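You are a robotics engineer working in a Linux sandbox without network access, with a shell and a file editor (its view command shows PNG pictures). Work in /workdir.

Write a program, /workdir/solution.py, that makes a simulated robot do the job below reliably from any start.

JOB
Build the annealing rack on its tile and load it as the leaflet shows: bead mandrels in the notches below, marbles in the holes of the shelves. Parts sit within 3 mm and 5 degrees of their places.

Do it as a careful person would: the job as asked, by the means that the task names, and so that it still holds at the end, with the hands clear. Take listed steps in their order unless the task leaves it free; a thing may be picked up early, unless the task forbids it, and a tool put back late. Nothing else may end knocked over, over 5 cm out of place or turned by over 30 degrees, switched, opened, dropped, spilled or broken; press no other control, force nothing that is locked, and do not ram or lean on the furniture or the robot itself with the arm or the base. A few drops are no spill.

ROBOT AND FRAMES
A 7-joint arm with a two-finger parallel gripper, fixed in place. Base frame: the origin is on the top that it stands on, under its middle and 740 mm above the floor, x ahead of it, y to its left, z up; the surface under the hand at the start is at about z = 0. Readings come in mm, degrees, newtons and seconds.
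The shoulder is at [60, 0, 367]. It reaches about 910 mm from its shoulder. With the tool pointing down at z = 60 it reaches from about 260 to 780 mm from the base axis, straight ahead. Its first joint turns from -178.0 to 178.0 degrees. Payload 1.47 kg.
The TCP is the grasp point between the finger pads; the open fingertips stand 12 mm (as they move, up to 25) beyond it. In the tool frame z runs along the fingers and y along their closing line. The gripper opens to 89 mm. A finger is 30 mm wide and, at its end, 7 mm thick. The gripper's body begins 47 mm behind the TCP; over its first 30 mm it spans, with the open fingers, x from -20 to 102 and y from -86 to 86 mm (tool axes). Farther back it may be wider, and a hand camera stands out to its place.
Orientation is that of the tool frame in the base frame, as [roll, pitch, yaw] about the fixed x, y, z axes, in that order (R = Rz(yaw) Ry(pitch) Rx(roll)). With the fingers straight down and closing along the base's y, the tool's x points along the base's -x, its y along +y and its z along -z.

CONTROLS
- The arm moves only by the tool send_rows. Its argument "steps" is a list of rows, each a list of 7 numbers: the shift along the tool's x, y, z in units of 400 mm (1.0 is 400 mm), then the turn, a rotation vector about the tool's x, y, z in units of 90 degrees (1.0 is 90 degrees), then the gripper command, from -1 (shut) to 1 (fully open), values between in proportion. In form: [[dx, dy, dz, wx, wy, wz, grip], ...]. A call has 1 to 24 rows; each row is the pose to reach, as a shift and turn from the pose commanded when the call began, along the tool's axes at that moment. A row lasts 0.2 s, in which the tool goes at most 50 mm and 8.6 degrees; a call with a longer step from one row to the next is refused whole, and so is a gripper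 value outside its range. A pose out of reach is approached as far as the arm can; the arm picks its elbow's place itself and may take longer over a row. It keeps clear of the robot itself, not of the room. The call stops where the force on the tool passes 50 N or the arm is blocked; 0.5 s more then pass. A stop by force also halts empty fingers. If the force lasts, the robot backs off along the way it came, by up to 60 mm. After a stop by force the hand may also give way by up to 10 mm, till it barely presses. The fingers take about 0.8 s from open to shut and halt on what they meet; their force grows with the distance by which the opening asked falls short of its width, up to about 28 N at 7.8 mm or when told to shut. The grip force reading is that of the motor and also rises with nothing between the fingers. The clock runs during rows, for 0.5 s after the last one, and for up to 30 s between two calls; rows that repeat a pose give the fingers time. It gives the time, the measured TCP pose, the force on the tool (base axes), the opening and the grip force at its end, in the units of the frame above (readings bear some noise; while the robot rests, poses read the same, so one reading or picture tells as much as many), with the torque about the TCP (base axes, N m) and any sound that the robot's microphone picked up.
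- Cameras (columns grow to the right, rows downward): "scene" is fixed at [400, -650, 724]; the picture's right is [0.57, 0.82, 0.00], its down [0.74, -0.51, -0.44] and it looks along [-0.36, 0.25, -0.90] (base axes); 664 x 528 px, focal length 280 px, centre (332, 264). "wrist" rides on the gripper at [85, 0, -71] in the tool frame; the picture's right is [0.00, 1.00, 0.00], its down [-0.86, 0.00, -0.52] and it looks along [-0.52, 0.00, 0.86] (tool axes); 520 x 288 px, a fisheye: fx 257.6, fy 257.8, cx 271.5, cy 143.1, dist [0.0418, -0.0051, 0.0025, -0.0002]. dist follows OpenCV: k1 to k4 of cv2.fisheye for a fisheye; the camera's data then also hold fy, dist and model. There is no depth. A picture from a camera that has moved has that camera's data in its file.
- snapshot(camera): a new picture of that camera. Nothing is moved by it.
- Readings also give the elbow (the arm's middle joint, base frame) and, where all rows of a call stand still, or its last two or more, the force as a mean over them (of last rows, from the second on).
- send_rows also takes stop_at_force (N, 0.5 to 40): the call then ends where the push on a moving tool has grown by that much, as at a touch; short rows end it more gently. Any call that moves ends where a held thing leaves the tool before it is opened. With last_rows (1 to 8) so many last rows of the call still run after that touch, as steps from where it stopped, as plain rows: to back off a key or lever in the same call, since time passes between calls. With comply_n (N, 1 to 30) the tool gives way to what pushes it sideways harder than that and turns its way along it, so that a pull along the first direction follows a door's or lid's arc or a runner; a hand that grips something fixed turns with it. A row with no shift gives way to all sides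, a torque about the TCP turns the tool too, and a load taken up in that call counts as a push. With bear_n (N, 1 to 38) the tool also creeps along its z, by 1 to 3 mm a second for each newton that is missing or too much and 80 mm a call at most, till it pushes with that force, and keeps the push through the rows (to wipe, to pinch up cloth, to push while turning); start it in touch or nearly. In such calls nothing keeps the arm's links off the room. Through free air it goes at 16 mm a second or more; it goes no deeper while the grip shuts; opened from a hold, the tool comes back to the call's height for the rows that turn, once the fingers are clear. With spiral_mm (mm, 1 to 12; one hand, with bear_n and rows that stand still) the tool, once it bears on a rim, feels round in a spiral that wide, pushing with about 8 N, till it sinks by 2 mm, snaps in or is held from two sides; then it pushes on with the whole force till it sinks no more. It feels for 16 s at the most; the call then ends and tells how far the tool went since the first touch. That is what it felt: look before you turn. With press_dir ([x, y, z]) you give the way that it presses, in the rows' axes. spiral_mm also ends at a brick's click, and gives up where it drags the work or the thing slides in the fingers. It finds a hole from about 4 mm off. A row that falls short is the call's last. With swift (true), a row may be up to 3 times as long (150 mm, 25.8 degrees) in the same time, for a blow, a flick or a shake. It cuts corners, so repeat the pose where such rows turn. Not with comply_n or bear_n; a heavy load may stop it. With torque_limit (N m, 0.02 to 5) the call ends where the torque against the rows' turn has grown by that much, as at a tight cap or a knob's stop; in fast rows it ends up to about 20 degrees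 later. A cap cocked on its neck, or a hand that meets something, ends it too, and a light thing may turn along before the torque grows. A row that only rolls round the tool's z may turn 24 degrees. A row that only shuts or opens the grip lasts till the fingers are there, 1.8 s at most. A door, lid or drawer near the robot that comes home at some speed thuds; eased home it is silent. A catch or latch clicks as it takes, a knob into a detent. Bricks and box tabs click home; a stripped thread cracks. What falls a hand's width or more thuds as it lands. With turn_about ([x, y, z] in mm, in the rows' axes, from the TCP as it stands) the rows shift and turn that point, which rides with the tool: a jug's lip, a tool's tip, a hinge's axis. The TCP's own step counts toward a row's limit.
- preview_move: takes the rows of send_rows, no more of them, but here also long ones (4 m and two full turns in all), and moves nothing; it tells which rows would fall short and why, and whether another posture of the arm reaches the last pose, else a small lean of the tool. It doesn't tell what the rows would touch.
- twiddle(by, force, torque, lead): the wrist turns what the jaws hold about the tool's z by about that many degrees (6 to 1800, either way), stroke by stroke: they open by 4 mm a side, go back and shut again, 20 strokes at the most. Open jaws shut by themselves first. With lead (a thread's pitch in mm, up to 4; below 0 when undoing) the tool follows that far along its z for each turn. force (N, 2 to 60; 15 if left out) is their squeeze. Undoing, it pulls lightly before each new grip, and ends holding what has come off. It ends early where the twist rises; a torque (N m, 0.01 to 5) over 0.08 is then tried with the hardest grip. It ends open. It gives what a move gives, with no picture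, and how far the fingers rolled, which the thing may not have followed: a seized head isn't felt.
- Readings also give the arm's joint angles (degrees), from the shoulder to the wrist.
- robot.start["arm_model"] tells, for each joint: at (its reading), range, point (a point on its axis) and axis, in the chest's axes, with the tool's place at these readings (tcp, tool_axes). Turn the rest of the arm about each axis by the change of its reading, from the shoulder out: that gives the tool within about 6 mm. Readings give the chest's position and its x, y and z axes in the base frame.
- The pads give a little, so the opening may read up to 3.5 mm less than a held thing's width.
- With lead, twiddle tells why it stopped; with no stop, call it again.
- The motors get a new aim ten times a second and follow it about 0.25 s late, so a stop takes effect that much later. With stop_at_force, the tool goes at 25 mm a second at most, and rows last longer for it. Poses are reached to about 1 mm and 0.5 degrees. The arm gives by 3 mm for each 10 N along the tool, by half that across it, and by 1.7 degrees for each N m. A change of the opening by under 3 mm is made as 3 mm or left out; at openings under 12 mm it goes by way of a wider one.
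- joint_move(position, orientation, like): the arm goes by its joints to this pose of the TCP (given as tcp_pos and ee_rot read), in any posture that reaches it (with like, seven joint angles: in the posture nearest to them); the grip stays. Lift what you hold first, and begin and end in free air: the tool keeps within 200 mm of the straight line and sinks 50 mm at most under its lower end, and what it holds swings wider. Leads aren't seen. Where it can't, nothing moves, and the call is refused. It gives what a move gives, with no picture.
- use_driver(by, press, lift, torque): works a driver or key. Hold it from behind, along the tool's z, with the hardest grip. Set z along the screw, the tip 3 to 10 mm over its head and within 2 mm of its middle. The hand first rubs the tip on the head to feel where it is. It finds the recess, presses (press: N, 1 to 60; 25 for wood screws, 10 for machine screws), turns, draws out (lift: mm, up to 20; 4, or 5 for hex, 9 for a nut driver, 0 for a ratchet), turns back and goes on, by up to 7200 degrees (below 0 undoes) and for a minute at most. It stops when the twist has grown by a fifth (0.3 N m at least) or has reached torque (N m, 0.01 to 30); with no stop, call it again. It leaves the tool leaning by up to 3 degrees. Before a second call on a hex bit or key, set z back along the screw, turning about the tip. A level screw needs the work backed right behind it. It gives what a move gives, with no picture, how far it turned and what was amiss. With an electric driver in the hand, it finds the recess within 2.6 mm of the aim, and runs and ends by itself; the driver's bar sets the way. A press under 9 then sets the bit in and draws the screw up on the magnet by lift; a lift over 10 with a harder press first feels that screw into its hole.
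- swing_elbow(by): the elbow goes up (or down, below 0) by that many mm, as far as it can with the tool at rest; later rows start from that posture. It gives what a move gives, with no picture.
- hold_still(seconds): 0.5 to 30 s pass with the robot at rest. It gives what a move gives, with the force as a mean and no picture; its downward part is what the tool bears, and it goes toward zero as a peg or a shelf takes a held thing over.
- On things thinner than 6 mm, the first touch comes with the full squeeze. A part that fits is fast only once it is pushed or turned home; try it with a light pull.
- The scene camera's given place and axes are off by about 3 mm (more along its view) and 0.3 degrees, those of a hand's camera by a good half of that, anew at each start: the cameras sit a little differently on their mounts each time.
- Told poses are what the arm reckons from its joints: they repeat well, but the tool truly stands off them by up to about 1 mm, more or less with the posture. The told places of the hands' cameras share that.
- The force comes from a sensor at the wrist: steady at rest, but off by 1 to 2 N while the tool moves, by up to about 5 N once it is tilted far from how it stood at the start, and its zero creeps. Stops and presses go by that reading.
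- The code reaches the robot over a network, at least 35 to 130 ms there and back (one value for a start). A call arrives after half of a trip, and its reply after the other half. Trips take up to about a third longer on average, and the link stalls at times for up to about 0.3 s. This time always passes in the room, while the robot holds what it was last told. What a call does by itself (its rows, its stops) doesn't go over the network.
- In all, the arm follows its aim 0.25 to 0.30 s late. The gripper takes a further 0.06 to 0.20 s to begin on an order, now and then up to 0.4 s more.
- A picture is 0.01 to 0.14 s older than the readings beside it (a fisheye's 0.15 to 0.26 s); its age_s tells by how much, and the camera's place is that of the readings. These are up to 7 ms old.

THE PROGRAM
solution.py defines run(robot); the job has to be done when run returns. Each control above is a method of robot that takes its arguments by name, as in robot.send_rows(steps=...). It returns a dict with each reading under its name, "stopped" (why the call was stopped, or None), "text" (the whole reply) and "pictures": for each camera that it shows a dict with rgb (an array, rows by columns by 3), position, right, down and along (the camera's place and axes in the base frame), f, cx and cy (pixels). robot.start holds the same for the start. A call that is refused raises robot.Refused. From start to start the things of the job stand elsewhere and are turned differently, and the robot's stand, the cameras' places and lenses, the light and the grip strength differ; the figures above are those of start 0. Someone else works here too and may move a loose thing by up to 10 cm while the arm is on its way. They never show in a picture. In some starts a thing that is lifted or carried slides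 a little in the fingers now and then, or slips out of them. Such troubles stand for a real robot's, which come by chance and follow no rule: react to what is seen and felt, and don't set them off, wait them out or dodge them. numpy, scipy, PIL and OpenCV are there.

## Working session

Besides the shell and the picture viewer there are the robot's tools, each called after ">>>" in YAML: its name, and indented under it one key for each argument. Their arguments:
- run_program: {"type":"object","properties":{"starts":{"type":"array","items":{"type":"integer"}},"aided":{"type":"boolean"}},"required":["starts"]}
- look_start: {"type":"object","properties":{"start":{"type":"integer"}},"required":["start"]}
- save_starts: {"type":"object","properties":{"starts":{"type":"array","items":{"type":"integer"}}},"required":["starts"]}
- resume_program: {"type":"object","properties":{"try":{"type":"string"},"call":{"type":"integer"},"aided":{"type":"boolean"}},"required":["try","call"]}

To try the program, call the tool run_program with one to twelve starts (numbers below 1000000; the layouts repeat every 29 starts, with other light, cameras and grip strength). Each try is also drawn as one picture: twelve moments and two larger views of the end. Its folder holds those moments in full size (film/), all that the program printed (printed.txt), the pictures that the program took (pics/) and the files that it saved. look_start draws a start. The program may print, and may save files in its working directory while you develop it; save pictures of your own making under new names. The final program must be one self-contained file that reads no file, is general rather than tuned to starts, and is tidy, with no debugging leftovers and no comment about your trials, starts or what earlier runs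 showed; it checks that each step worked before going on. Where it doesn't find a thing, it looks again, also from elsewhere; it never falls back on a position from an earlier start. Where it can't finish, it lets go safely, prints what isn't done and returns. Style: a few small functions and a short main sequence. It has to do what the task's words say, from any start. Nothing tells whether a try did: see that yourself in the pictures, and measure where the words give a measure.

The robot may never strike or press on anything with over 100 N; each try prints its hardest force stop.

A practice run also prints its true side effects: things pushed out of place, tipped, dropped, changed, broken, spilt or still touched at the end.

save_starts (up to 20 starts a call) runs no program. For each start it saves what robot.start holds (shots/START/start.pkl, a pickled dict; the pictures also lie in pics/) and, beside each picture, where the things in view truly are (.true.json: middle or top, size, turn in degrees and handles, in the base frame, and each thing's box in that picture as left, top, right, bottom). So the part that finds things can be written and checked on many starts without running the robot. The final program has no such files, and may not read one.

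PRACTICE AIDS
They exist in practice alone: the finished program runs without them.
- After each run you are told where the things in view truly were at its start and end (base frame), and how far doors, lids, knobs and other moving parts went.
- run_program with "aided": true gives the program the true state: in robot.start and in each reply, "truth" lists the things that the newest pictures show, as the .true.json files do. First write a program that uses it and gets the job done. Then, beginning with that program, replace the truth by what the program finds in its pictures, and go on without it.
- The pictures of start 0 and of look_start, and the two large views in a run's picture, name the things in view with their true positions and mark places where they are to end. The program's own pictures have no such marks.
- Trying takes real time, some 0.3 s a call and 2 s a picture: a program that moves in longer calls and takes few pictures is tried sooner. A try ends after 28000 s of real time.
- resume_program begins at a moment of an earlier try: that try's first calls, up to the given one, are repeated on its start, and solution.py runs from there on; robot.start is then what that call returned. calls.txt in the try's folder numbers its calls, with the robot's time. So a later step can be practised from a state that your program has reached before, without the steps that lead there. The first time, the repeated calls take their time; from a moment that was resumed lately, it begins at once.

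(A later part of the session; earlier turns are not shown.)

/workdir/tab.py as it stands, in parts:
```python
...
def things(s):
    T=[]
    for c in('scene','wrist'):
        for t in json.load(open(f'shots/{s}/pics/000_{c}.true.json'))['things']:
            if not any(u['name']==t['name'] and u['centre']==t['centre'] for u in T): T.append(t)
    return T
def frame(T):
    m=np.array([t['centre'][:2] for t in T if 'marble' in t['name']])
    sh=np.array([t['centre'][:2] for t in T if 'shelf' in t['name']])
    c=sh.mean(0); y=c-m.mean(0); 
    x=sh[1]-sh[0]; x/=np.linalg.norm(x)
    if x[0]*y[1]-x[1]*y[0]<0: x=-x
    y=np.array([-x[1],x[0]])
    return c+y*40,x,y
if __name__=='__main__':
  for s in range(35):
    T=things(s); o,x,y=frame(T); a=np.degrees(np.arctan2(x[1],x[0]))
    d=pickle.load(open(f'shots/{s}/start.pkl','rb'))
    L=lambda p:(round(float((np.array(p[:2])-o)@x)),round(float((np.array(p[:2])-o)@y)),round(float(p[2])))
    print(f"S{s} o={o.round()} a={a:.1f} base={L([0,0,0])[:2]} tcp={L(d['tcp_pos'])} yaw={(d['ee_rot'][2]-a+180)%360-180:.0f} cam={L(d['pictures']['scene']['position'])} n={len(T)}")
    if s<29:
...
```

```bash
cd /workdir; cat > rect.py <<'E'
import pickle,numpy as np,cv2
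from tab import *
def proj(cam,P):
    d=P-np.asarray(cam['position']); x=d@np.asarray(cam['right']); y=d@np.asarray(cam['down']); z=d@np.asarray(cam['along'])
    if cam.get('model')=='fisheye':
        r=np.hypot(x,y)+1e-9; th=np.arctan2(r,z); k=cam['dist']; t2=th*th
        td=th*(1+t2*(k[0]+t2*(k[1]+t2*(k[2]+t2*k[3]))))
        return np.stack([cam['f']*td*x/r+cam['cx'],cam['fy']*td*y/r+cam['cy']],-1)
    return np.stack([cam['f']*x/z+cam['cx'],cam['f']*y/z+cam['cy']],-1)
def top(cam,o,x,y,z,x0=-340,x1=340,y0=-290,y1=220,s=1.0):
    X,Y=np.meshgrid(np.arange(x0,x1,1/s),np.arange(y1,y0,-1/s))
    P=np.dstack([o[0]+X*x[0]+Y*y[0],o[1]+X*x[1]+Y*y[1],np.full_like(X,z,dtype=float)])
    uv=proj(cam,P).astype(np.float32)
    return cv2.remap(cam['rgb'],uv[...,0],uv[...,1],cv2.INTER_CUBIC)
if __name__=='__main__':
  from PIL import Image
  for k in range(0,29,9):
    W=Image.new('RGB',(680*3,510*3))
    for i in range(9):
        s=k+i
        if s>=29: break
        d=pickle.load(open(f'shots/{s}/start.pkl','rb')); o,x,y=frame(things(s))
        im=top(d['pictures']['scene'],o,x,y,20); cv2.putText(im,str(s),(5,25),0,1,(255,255,0),2)
        W.paste(Image.fromarray(im),(680*(i%3),510*(i//3)))
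    W.save(f'v/top{k}.png')
E
python3 rect.py; python3 -c "
from PIL import Image
im=Image.open('shots/4/pics/000_scene.png').crop((150,140,380,300)).resize((230*6,160*6),Image.LANCZOS); im.save('v/a.png')"
```

```text
(no output)
```

View /workdir/v/top0.png

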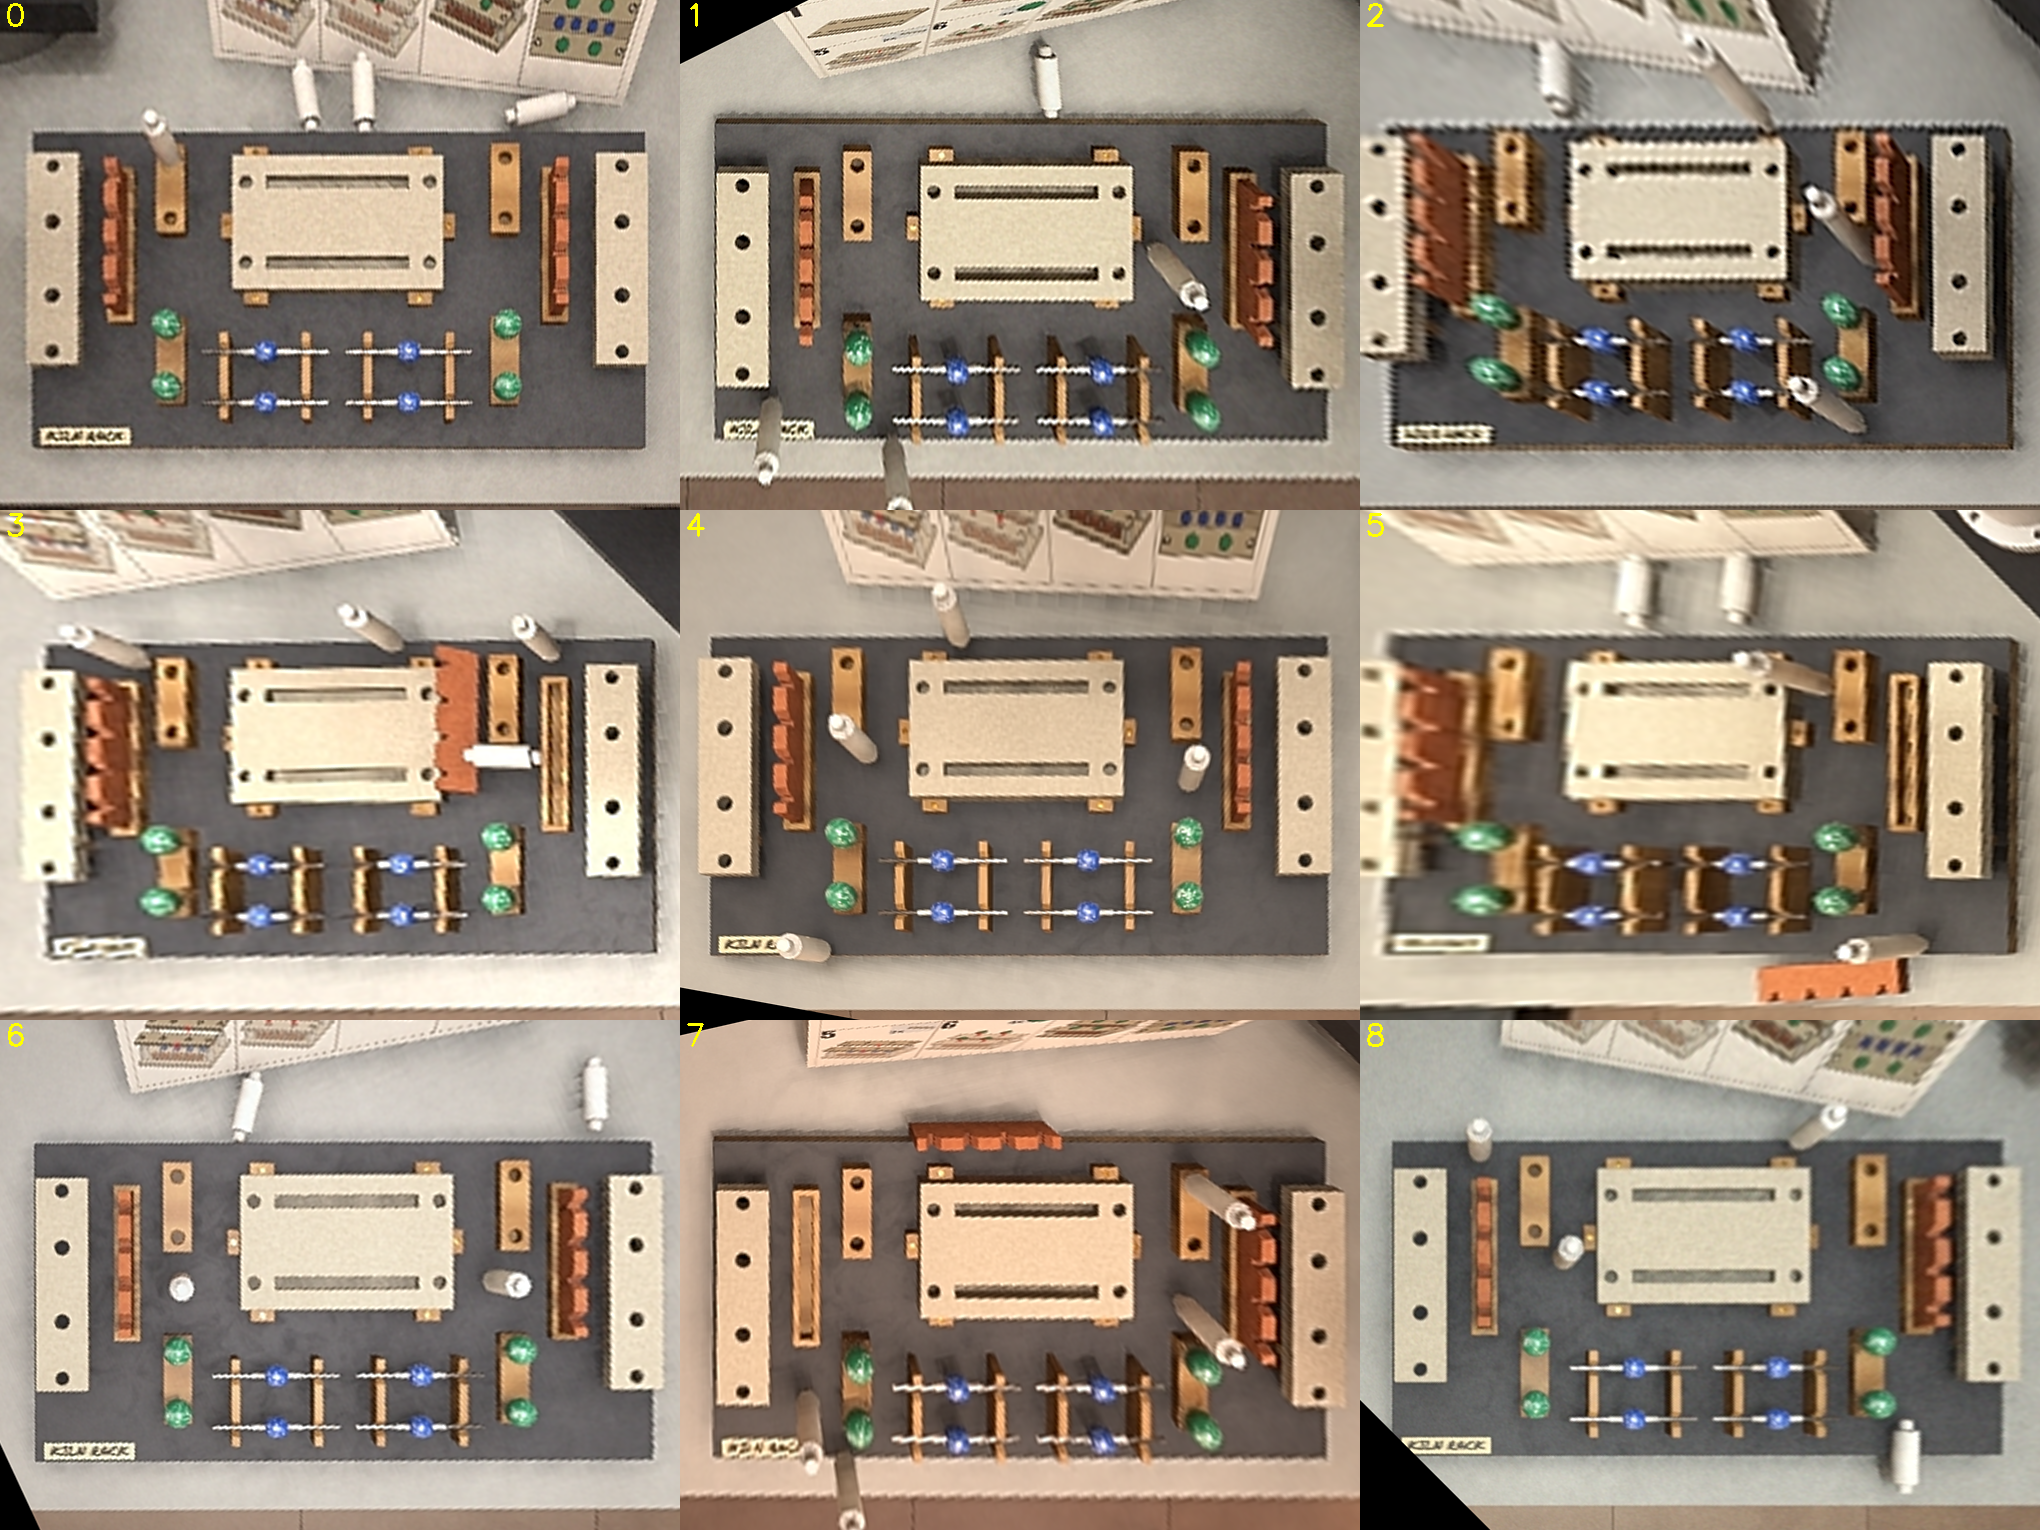

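View /workdir/v/top9.png

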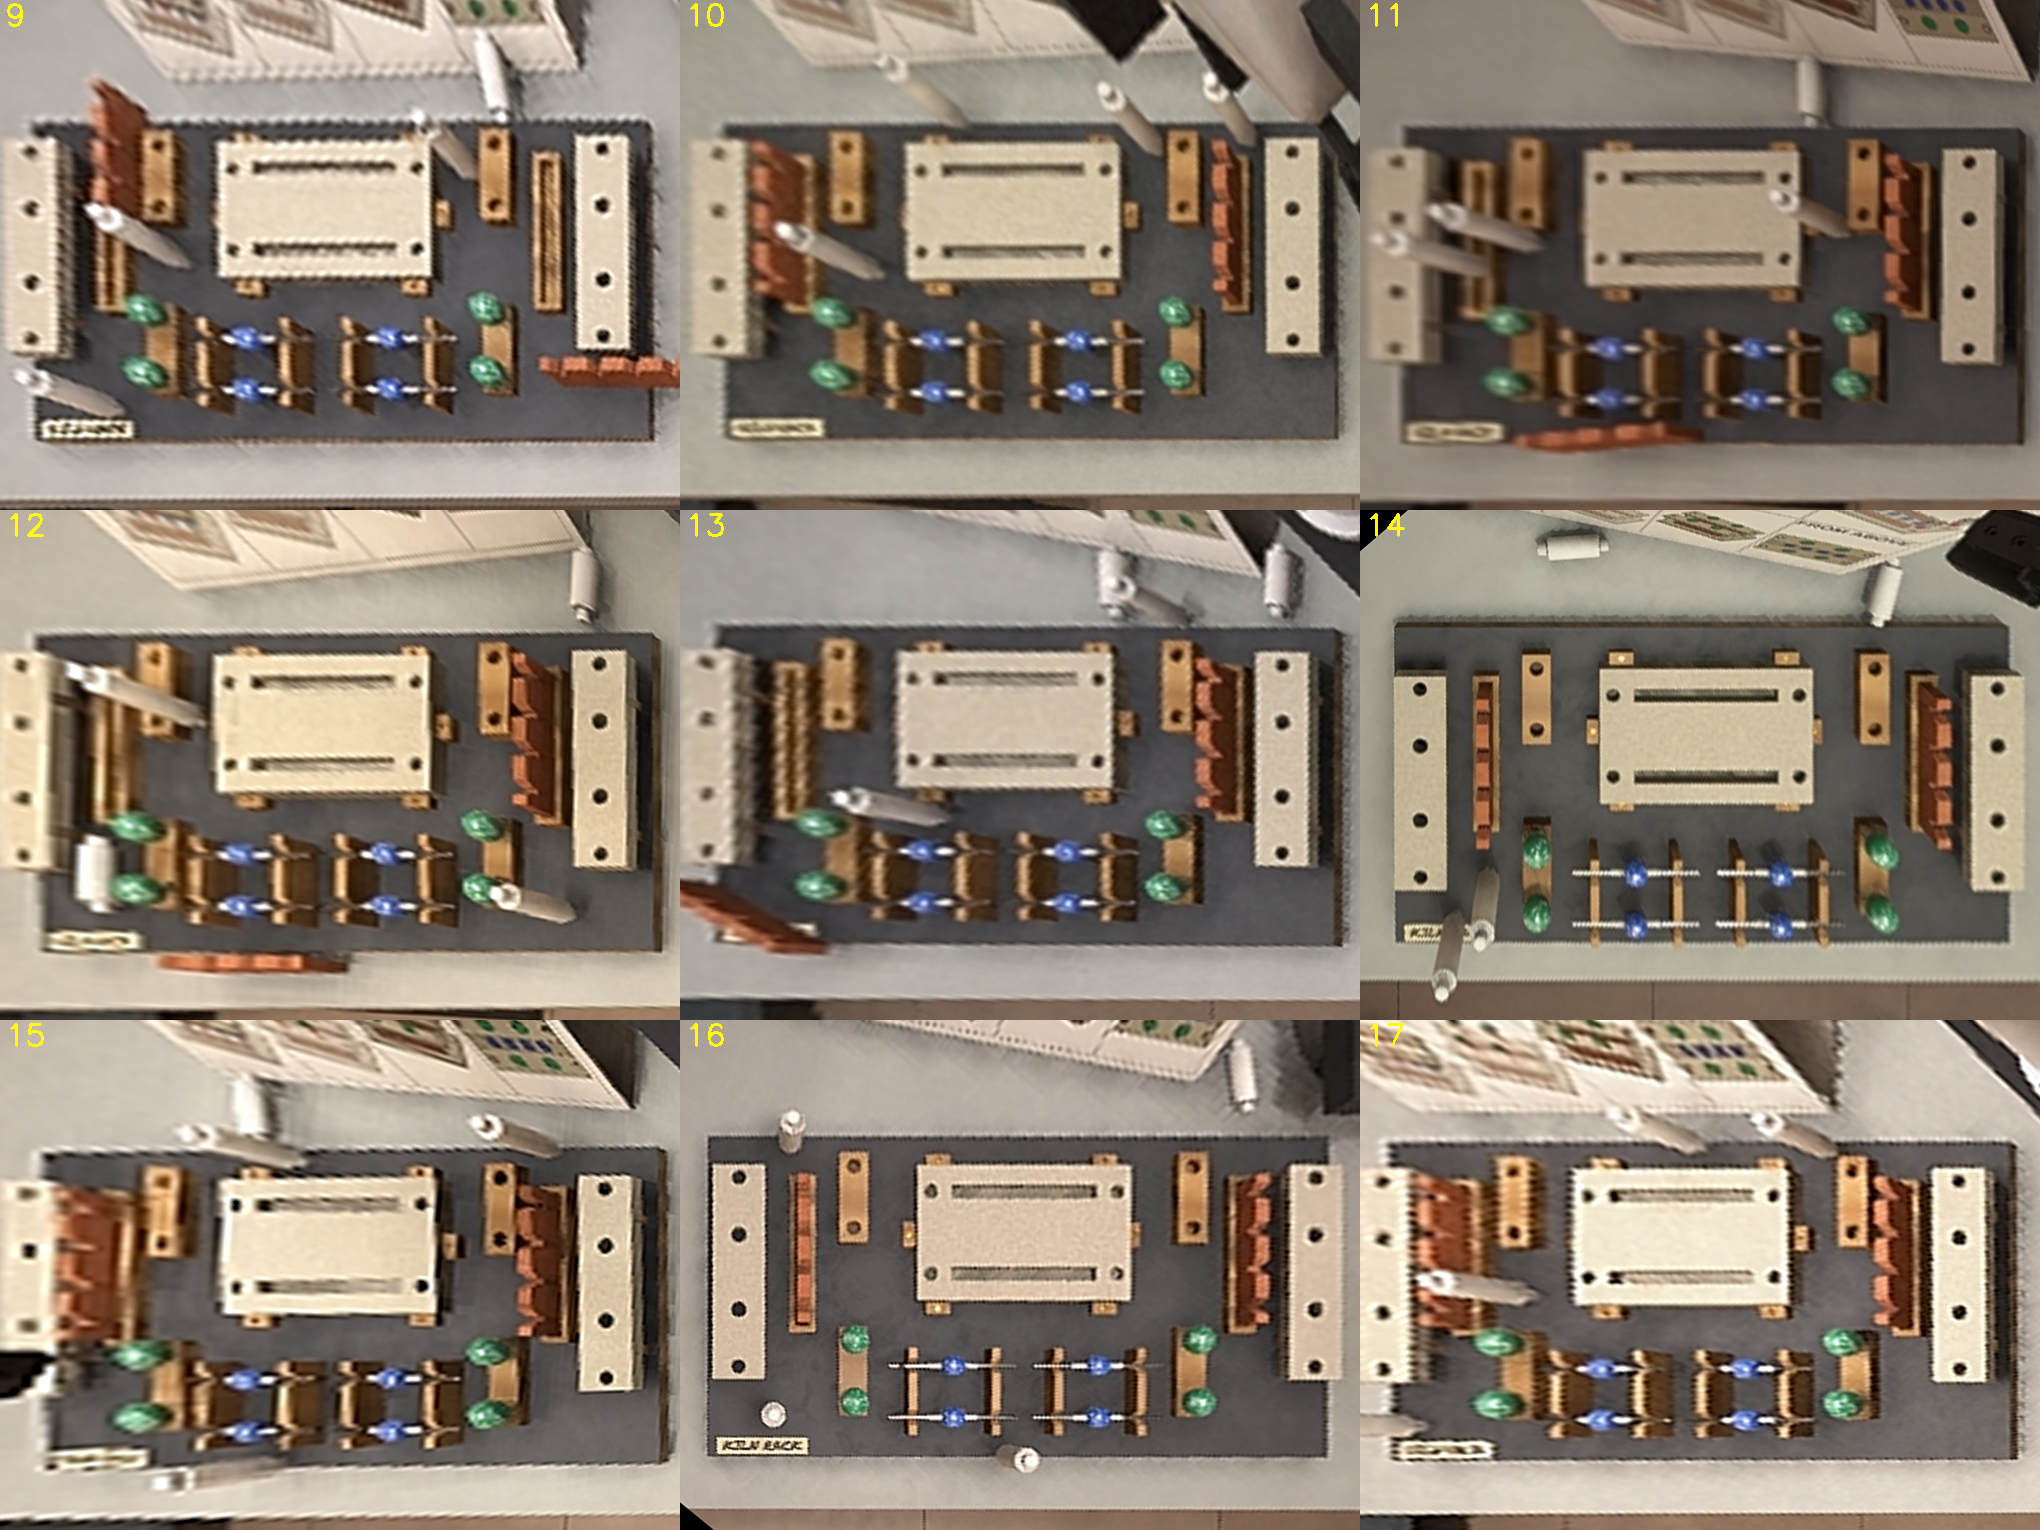

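View /workdir/v/top18.png

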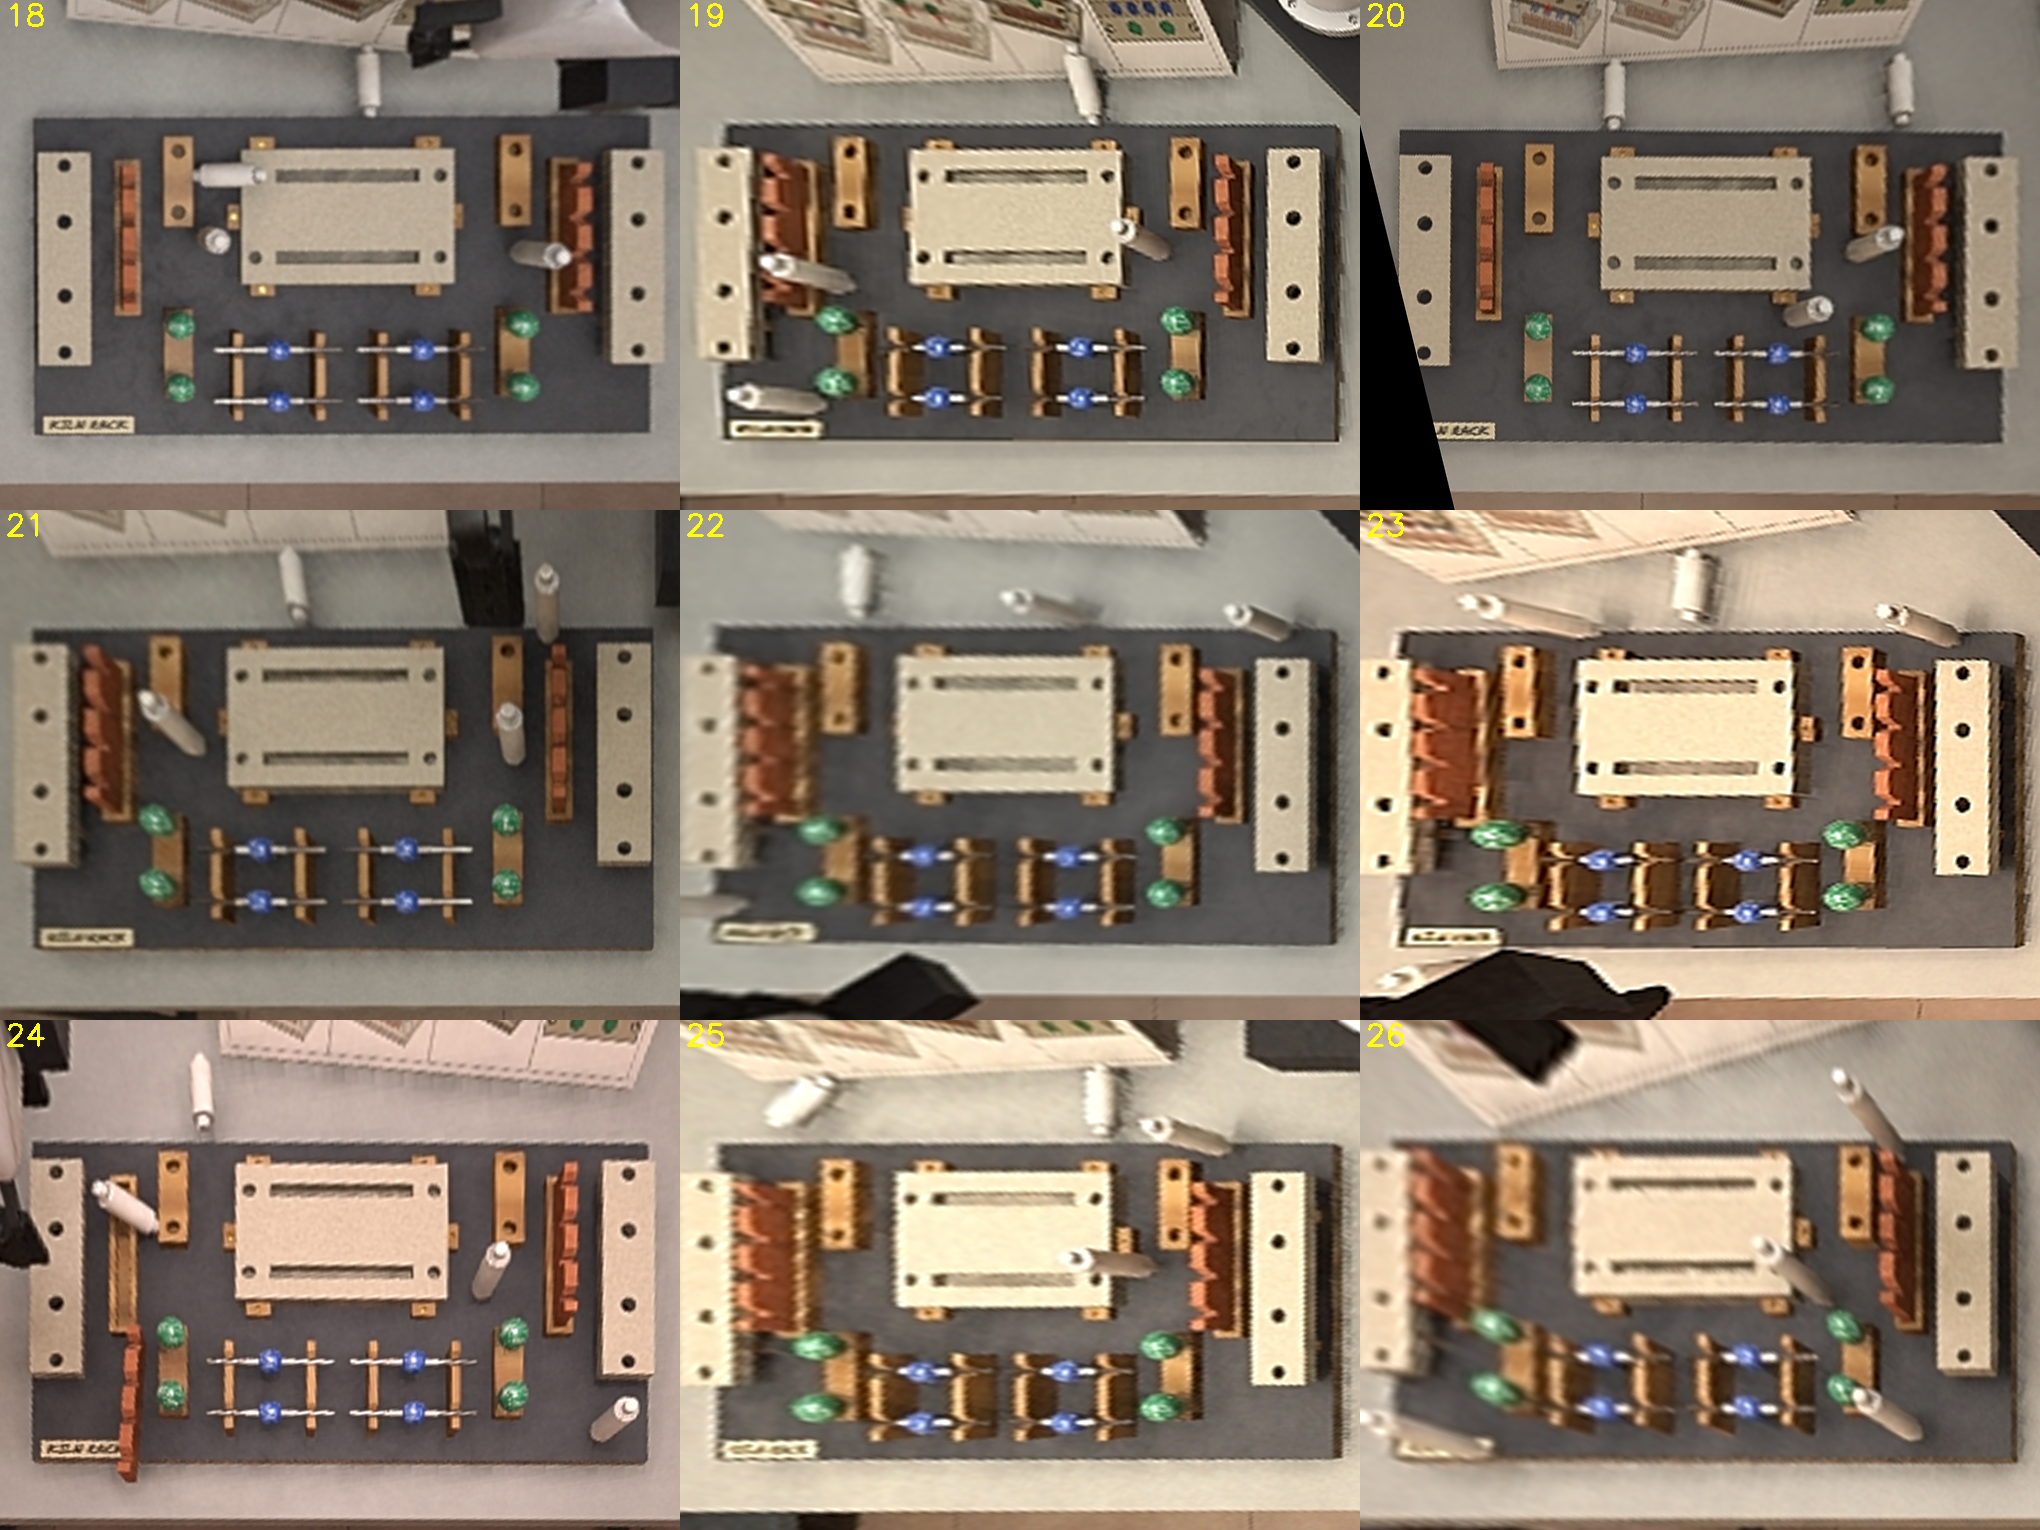

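```bash
cd /workdir; cat > base.py <<'E'
import numpy as np, pickle, os, sys, time
from scipy.spatial.transform import Rotation as Rot
def down(yaw,tilt=0):
    # tool x (camera side) points along yaw; tilt>0 raises the camera side
    return (Rot.from_euler('z',yaw,degrees=True)*Rot.from_euler('y',-tilt,degrees=True)*Rot.from_euler('x',180,degrees=True)).as_matrix()
class Arm:
    def __init__(s,robot):
        s.r=robot; s.last=robot.start; s.grip=1.0; s.log=[]
    @property
    def p(s): return np.array(s.last['tcp_pos'])
    @property
    def R(s): return Rot.from_euler('xyz',s.last['ee_rot'],degrees=True).as_matrix()
    def go(s,p,R=None,step=40,**kw):
        R=s.R if R is None else R
        for _ in range(5):
            d=s.R.T@(np.array(p)-s.p); w=Rot.from_matrix(s.R.T@R).as_rotvec(degrees=True)
            n=int(max(1,np.ceil(np.linalg.norm(d)/step),np.ceil(np.linalg.norm(w)/8)))
            rows=[[*(d*k/n/400),*(w*k/n/90),s.grip] for k in range(1,min(n,24)+1)]
            s.last=s.r.send_rows(steps=[[float(v) for v in r] for r in rows],**kw)
            if n<=24: break
        print('go',np.round(p,1),'->',s.last['tcp_pos'],s.last['ee_rot'],s.last['joint angles'],s.last['stopped'],list(s.last['pictures']))
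    def jaw(s,mm):
        s.grip=2*mm/89-1; s.last=s.r.send_rows(steps=[[0,0,0,0,0,0,s.grip]]); print('jaw',mm,s.last['finger_gap'],s.last['finger_force'])
    def snap(s,cam,tag=''):
        r=s.r.snapshot(camera=cam); s.log.append(dict(tag=tag,cam=r['pictures'][cam],p=s.p,R=s.R,gap=s.last['finger_gap'],q=s.last['joint angles'],truth=r.get('truth')))
        return r
    def save(s): pickle.dump(s.log,open('log.pkl','wb'))
E
cat base.py > solution.py; cat >> solution.py <<'E'
def run(robot):
    print(os.getcwd(),os.listdir('.'),os.path.exists('/workdir/base.py'),os.cpu_count())
    print(robot.start['truth'] if 'truth' in robot.start else None)
    a=Arm(robot)
    o=np.array([490,237,0.]); M=np.diag([-1,-1,1.])
    W=lambda *p:o+M@np.array(p,float)
    for (x,y,z,yaw,tilt) in [(0,-30,220,-90,-20),(0,0,120,-90,-20),(0,0,120,0,-20),(90,0,100,-90,-10),(0,-140,120,-90,-20),(70,-160,80,-90,0),(200,-20,130,-90,-20),(250,-30,130,0,0),(169,-49,120,-90,0),(216,-20,130,0,0),(166,-135,100,0,0),(0,100,220,-90,0)]:
        a.go(W(x,y,z),M@down(yaw,tilt)); a.go(W(x,y,z),M@down(yaw,tilt))
        r=a.snap('wrist')
    print(r['text'])
    a.go(W(90,-120,330),M@down(-90))
    for g in (89,60,40,22,0):
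        a.jaw(g); a.snap('scene'); a.snap('wrist')
    print(a.last['text'])
    for yaw in (-45,0,45):
        a.go(W(90,-120,330),M@down(yaw)); a.snap('scene')
    a.save()
E
```

```text
(no output)
```

>>> run_program:
  starts: [4]
  aided: true

```text
start 4: the program ran to its end; ended at 55 s after 58 calls; force stops 0; side effects: none; picture: runs/004_start4/film.png
truly, at the start (base frame, mm): notched mandrel rest middle [706.0, 257.0, 35.0], turned -90.0 degrees; narrow kiln shelf middle [768.0, 277.0, 32.0], turned -90.0 degrees; notched mandrel rest middle [274.0, 257.0, 35.0], turned -90.0 degrees; narrow kiln shelf middle [212.0, 277.0, 32.0], turned -90.0 degrees; kiln post middle [684.0, 453.0, 50.0], turned -99.0 degrees; sea swirl marble middle [656.0, 402.0, 37.0], turned 180.0 degrees; bead mandrel middle [560.0, 417.0, 33.0], turned 180.0 degrees; kiln post middle [321.0, 286.0, 50.0], turned -45.0 degrees; sea swirl marble middle [324.0, 402.0, 37.0], turned -180.0 degrees; bead mandrel middle [420.0, 417.0, 33.0], turned 180.0 degrees; kiln post middle [638.0, 258.0, 50.0], turned -130.0 degrees; sea swirl marble middle [656.0, 342.0, 37.0], turned 180.0 degrees; bead mandrel middle [560.0, 367.0, 33.0], turned 180.0 degrees; kiln post middle [547.0, 143.0, 50.0], turned 3.0 degrees; sea swirl marble middle [324.0, 342.0, 37.0], turned -180.0 degrees; bead mandrel middle [420.0, 367.0, 33.0], turned 180.0 degrees
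truly, at the end (base frame, mm): notched mandrel rest middle [706.0, 257.0, 35.0], turned -90.0 degrees; narrow kiln shelf middle [768.0, 277.0, 32.0], turned -90.0 degrees; notched mandrel rest middle [274.0, 257.0, 35.0], turned -90.0 degrees; narrow kiln shelf middle [212.0, 277.0, 32.0], turned -90.0 degrees; kiln post middle [684.0, 453.0, 50.0], turned -99.0 degrees; sea swirl marble middle [656.0, 402.0, 37.0], turned 180.0 degrees; bead mandrel middle [560.0, 417.0, 33.0], turned 180.0 degrees; kiln post middle [321.0, 286.0, 50.0], turned -45.0 degrees; sea swirl marble middle [324.0, 402.0, 37.0], turned -180.0 degrees; bead mandrel middle [420.0, 417.0, 33.0], turned 180.0 degrees; kiln post middle [638.0, 258.0, 50.0], turned -130.0 degrees; sea swirl marble middle [656.0, 342.0, 37.0], turned 180.0 degrees; bead mandrel middle [560.0, 367.0, 33.0], turned 180.0 degrees; kiln post middle [547.0, 143.0, 50.0], turned 3.0 degrees; sea swirl marble middle [324.0, 342.0, 37.0], turned -180.0 degrees; bead mandrel middle [420.0, 367.0, 33.0], turned 180.0 degrees
, 397.1, 80.1] [-179.7, 0.0, 89.9] [50.7, 35.4, -2.9, 112.4, 3.6, 32.5, -44.6] None []
go [290. 257. 130.] -> [290.6, 255.9, 129.6] [179.8, 19.7, 90.0] [66.0, 10.4, -12.0, 140.6, -13.2, 45.9, -25.6] None []
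go [290. 257. 130.] -> [289.6, 257.3, 130.1] [-180.0, 19.9, 90.1] [66.1, 10.5, -11.9, 140.4, -13.1, 46.3, -25.5] None []
go [240. 267. 130.] -> [240.8, 267.1, 130.0] [-179.8, -0.1, 180.0] [62.0, -2.1, -6.2, 159.0, -0.7, 23.3, -123.6] None []
go [240. 267. 130.] -> [239.7, 267.4, 130.0] [-179.8, 0.0, 180.0] [62.1, -2.2, -6.1, 159.1, -0.9, 23.3, -123.2] None []
go [321. 286. 120.] -> [321.0, 286.3, 119.8] [-179.6, -0.1, 89.7] [64.5, 10.0, -15.9, 146.1, 7.4, 24.6, -47.7] None []
go [321. 286. 120.] -> [320.0, 285.0, 119.8] [179.9, 0.0, 90.3] [64.8, 9.7, -16.2, 146.6, 6.4, 24.1, -47.3] None []
go [274. 257. 130.] -> [274.6, 257.4, 129.8] [179.8, 0.3, 179.9] [57.0, -0.3, -6.8, 157.0, -0.3, 23.0, -129.4] None []
go [274. 257. 130.] -> [274.2, 256.9, 129.6] [-179.7, -0.3, 179.8] [57.0, 0.0, -6.8, 156.5, 0.2, 24.0, -129.9] None []
go [324. 372. 100.] -> [323.8, 372.8, 101.0] [180.0, 0.0, -179.7] [61.2, 22.0, -6.1, 131.5, 5.1, 26.7, -129.2] None []
go [324. 372. 100.] -> [323.3, 371.1, 99.9] [179.9, 0.1, 179.8] [61.2, 22.0, -6.1, 131.9, 5.2, 26.1, -128.9] None []
go [490. 137. 220.] -> [491.3, 137.7, 220.2] [-179.8, -0.3, 89.9] [46.3, 6.1, -29.0, 129.5, 4.7, 45.3, -75.8] None []
go [490. 137. 220.] -> [489.7, 137.5, 220.2] [179.7, 0.3, 90.0] [46.7, 5.7, -29.0, 130.1, 3.3, 44.8, -74.6] None []
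taken
go [400. 357. 330.] -> [398.3, 356.0, 329.7] [-179.9, -0.1, 90.2] [59.3, 4.1, -13.2, 111.8, 1.2, 64.2, -44.7] None []
jaw 89 88.9 0.0
jaw 60 59.8 0.1
jaw 40 39.9 0.0
jaw 22 22.0 0.0
jaw 0 0.0 22.4
t: 47.1
tcp_pos: [399.3, 355.5, 329.5]
ee_rot: [-179.9, -0.2, 90.2]
force: [0.0, 0.0, 0.3]
mean force: [-0.06, 0.09, 0.3]
torque: [-0.01, -0.01, 0.0]
finger_gap: 0.0
finger_force: 22.4
joint angles: [59.2, 4.2, -13.3, 111.7, 1.3, 64.2, -44.8]
elbow: [106.9, 56.2, 656.1]
joints allow a turn about the tool's z of: [220.0, -130.0]
chest position: [0.2, 0.0, 366.9]
chest axes: [[1.0, 0.0, 0.0], [0.0, 1.0, 0.0], [0.0, 0.0, 1.0]]
go [400. 357. 330.] -> [399.3, 357.8, 330.6] [180.0, 0.2, 135.2] [56.7, 4.4, -10.4, 111.2, 0.7, 64.5, -89.2] None []
go [400. 357. 330.] -> [400.2, 356.9, 329.7] [-180.0, 0.1, 179.8] [53.9, 4.4, -7.7, 111.4, 0.6, 64.2, -133.9] None []
go [400. 357. 330.] -> [400.4, 356.6, 330.1] [180.0, 0.1, -135.1] [-28.0, 42.0, 93.9, 108.5, -43.0, 78.8, -147.6] None []
```

```bash
cd /workdir; ls runs/004_start4 runs/004_start4/pics | head -60; head -c 600 runs/004_start4/printed.txt; echo; head -8 runs/004_start4/calls.txt | cut -c1-300; python3 -c "
import pickle,numpy as np,cv2
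from PIL import Image
L=pickle.load(open('runs/004_start4/log.pkl','rb'))
W=Image.new('RGB',(1040*2,576*3))
for k in (0,6):
  for i in range(6): W.paste(Image.fromarray(L[k+i]['cam']['rgb']).resize((1040,576),Image.LANCZOS),(1040*(i%2),576*(i//2)))
  W.save(f'v/w{k}.png')
"
```

```text
runs/004_start4:
calls.txt
film
film.png
log.pkl
pics
printed.txt
solution.py

runs/004_start4/pics:
000_scene.json
000_scene.png
000_wrist.json
000_wrist.png
003_wrist.json
003_wrist.png
007_wrist.json
007_wrist.png
010_wrist.json
010_wrist.png
014_wrist.json
014_wrist.png
017_wrist.json
017_wrist.png
021_wrist.json
021_wrist.png
024_wrist.json
024_wrist.png
028_wrist.json
028_wrist.png
031_wrist.json
031_wrist.png
035_wrist.json
035_wrist.png
038_wrist.json
038_wrist.png
042_wrist.json
042_wrist.png
045_scene.json
045_scene.png
046_wrist.json
046_wrist.png
048_scene.json
048_scene.png
049_wrist.json
049_wrist.png
051_scene.json
051_scene.png
052_wrist.json
052_wrist.png
054_scene.json
054_scene.png
055_wrist.json
055_wrist.png
057_scene.json
057_scene.png
058_wrist.json
058_wrist.png
060_scene.json
060_scene.png
/workdir/runs/004_start4 ['.link', 'solution.py', 'printed.txt', 'pics'] True 2
[{'name': 'notched mandrel rest', 'centre': [706.0, 257.0, 35.0], 'size': [140.0, 12.0, 36.0], 'yaw': -90.0, 'tilt': 0, 'foot_top_z': [17.0, 53.0]}, {'name': 'narrow kiln shelf', 'centre': [768.0, 277.0, 32.0], 'size': [206.0, 50.0, 12.0], 'yaw': -90.0, 'tilt': 0, 'foot_top_z': [26.0, 38.0]}, {'name': 'notched mandrel rest', 'centre': [274.0, 257.0, 35.0], 'size': [140.0, 12.0, 36.0], 'yaw': -90.0, 'tilt': 0, 'foot_top_z': [17.0, 53.0]}, {'name': 'narrow kiln shelf', 'centre': [212.0, 277.0, 32.0], 'size': [206.0, 
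1 3.0 s send_rows
2 3.8 s send_rows
3 3.9 s snapshot
4 5.1 s send_rows
5 5.9 s send_rows
6 6.0 s snapshot
7 9.1 s send_rows
8 9.9 s send_rows
```

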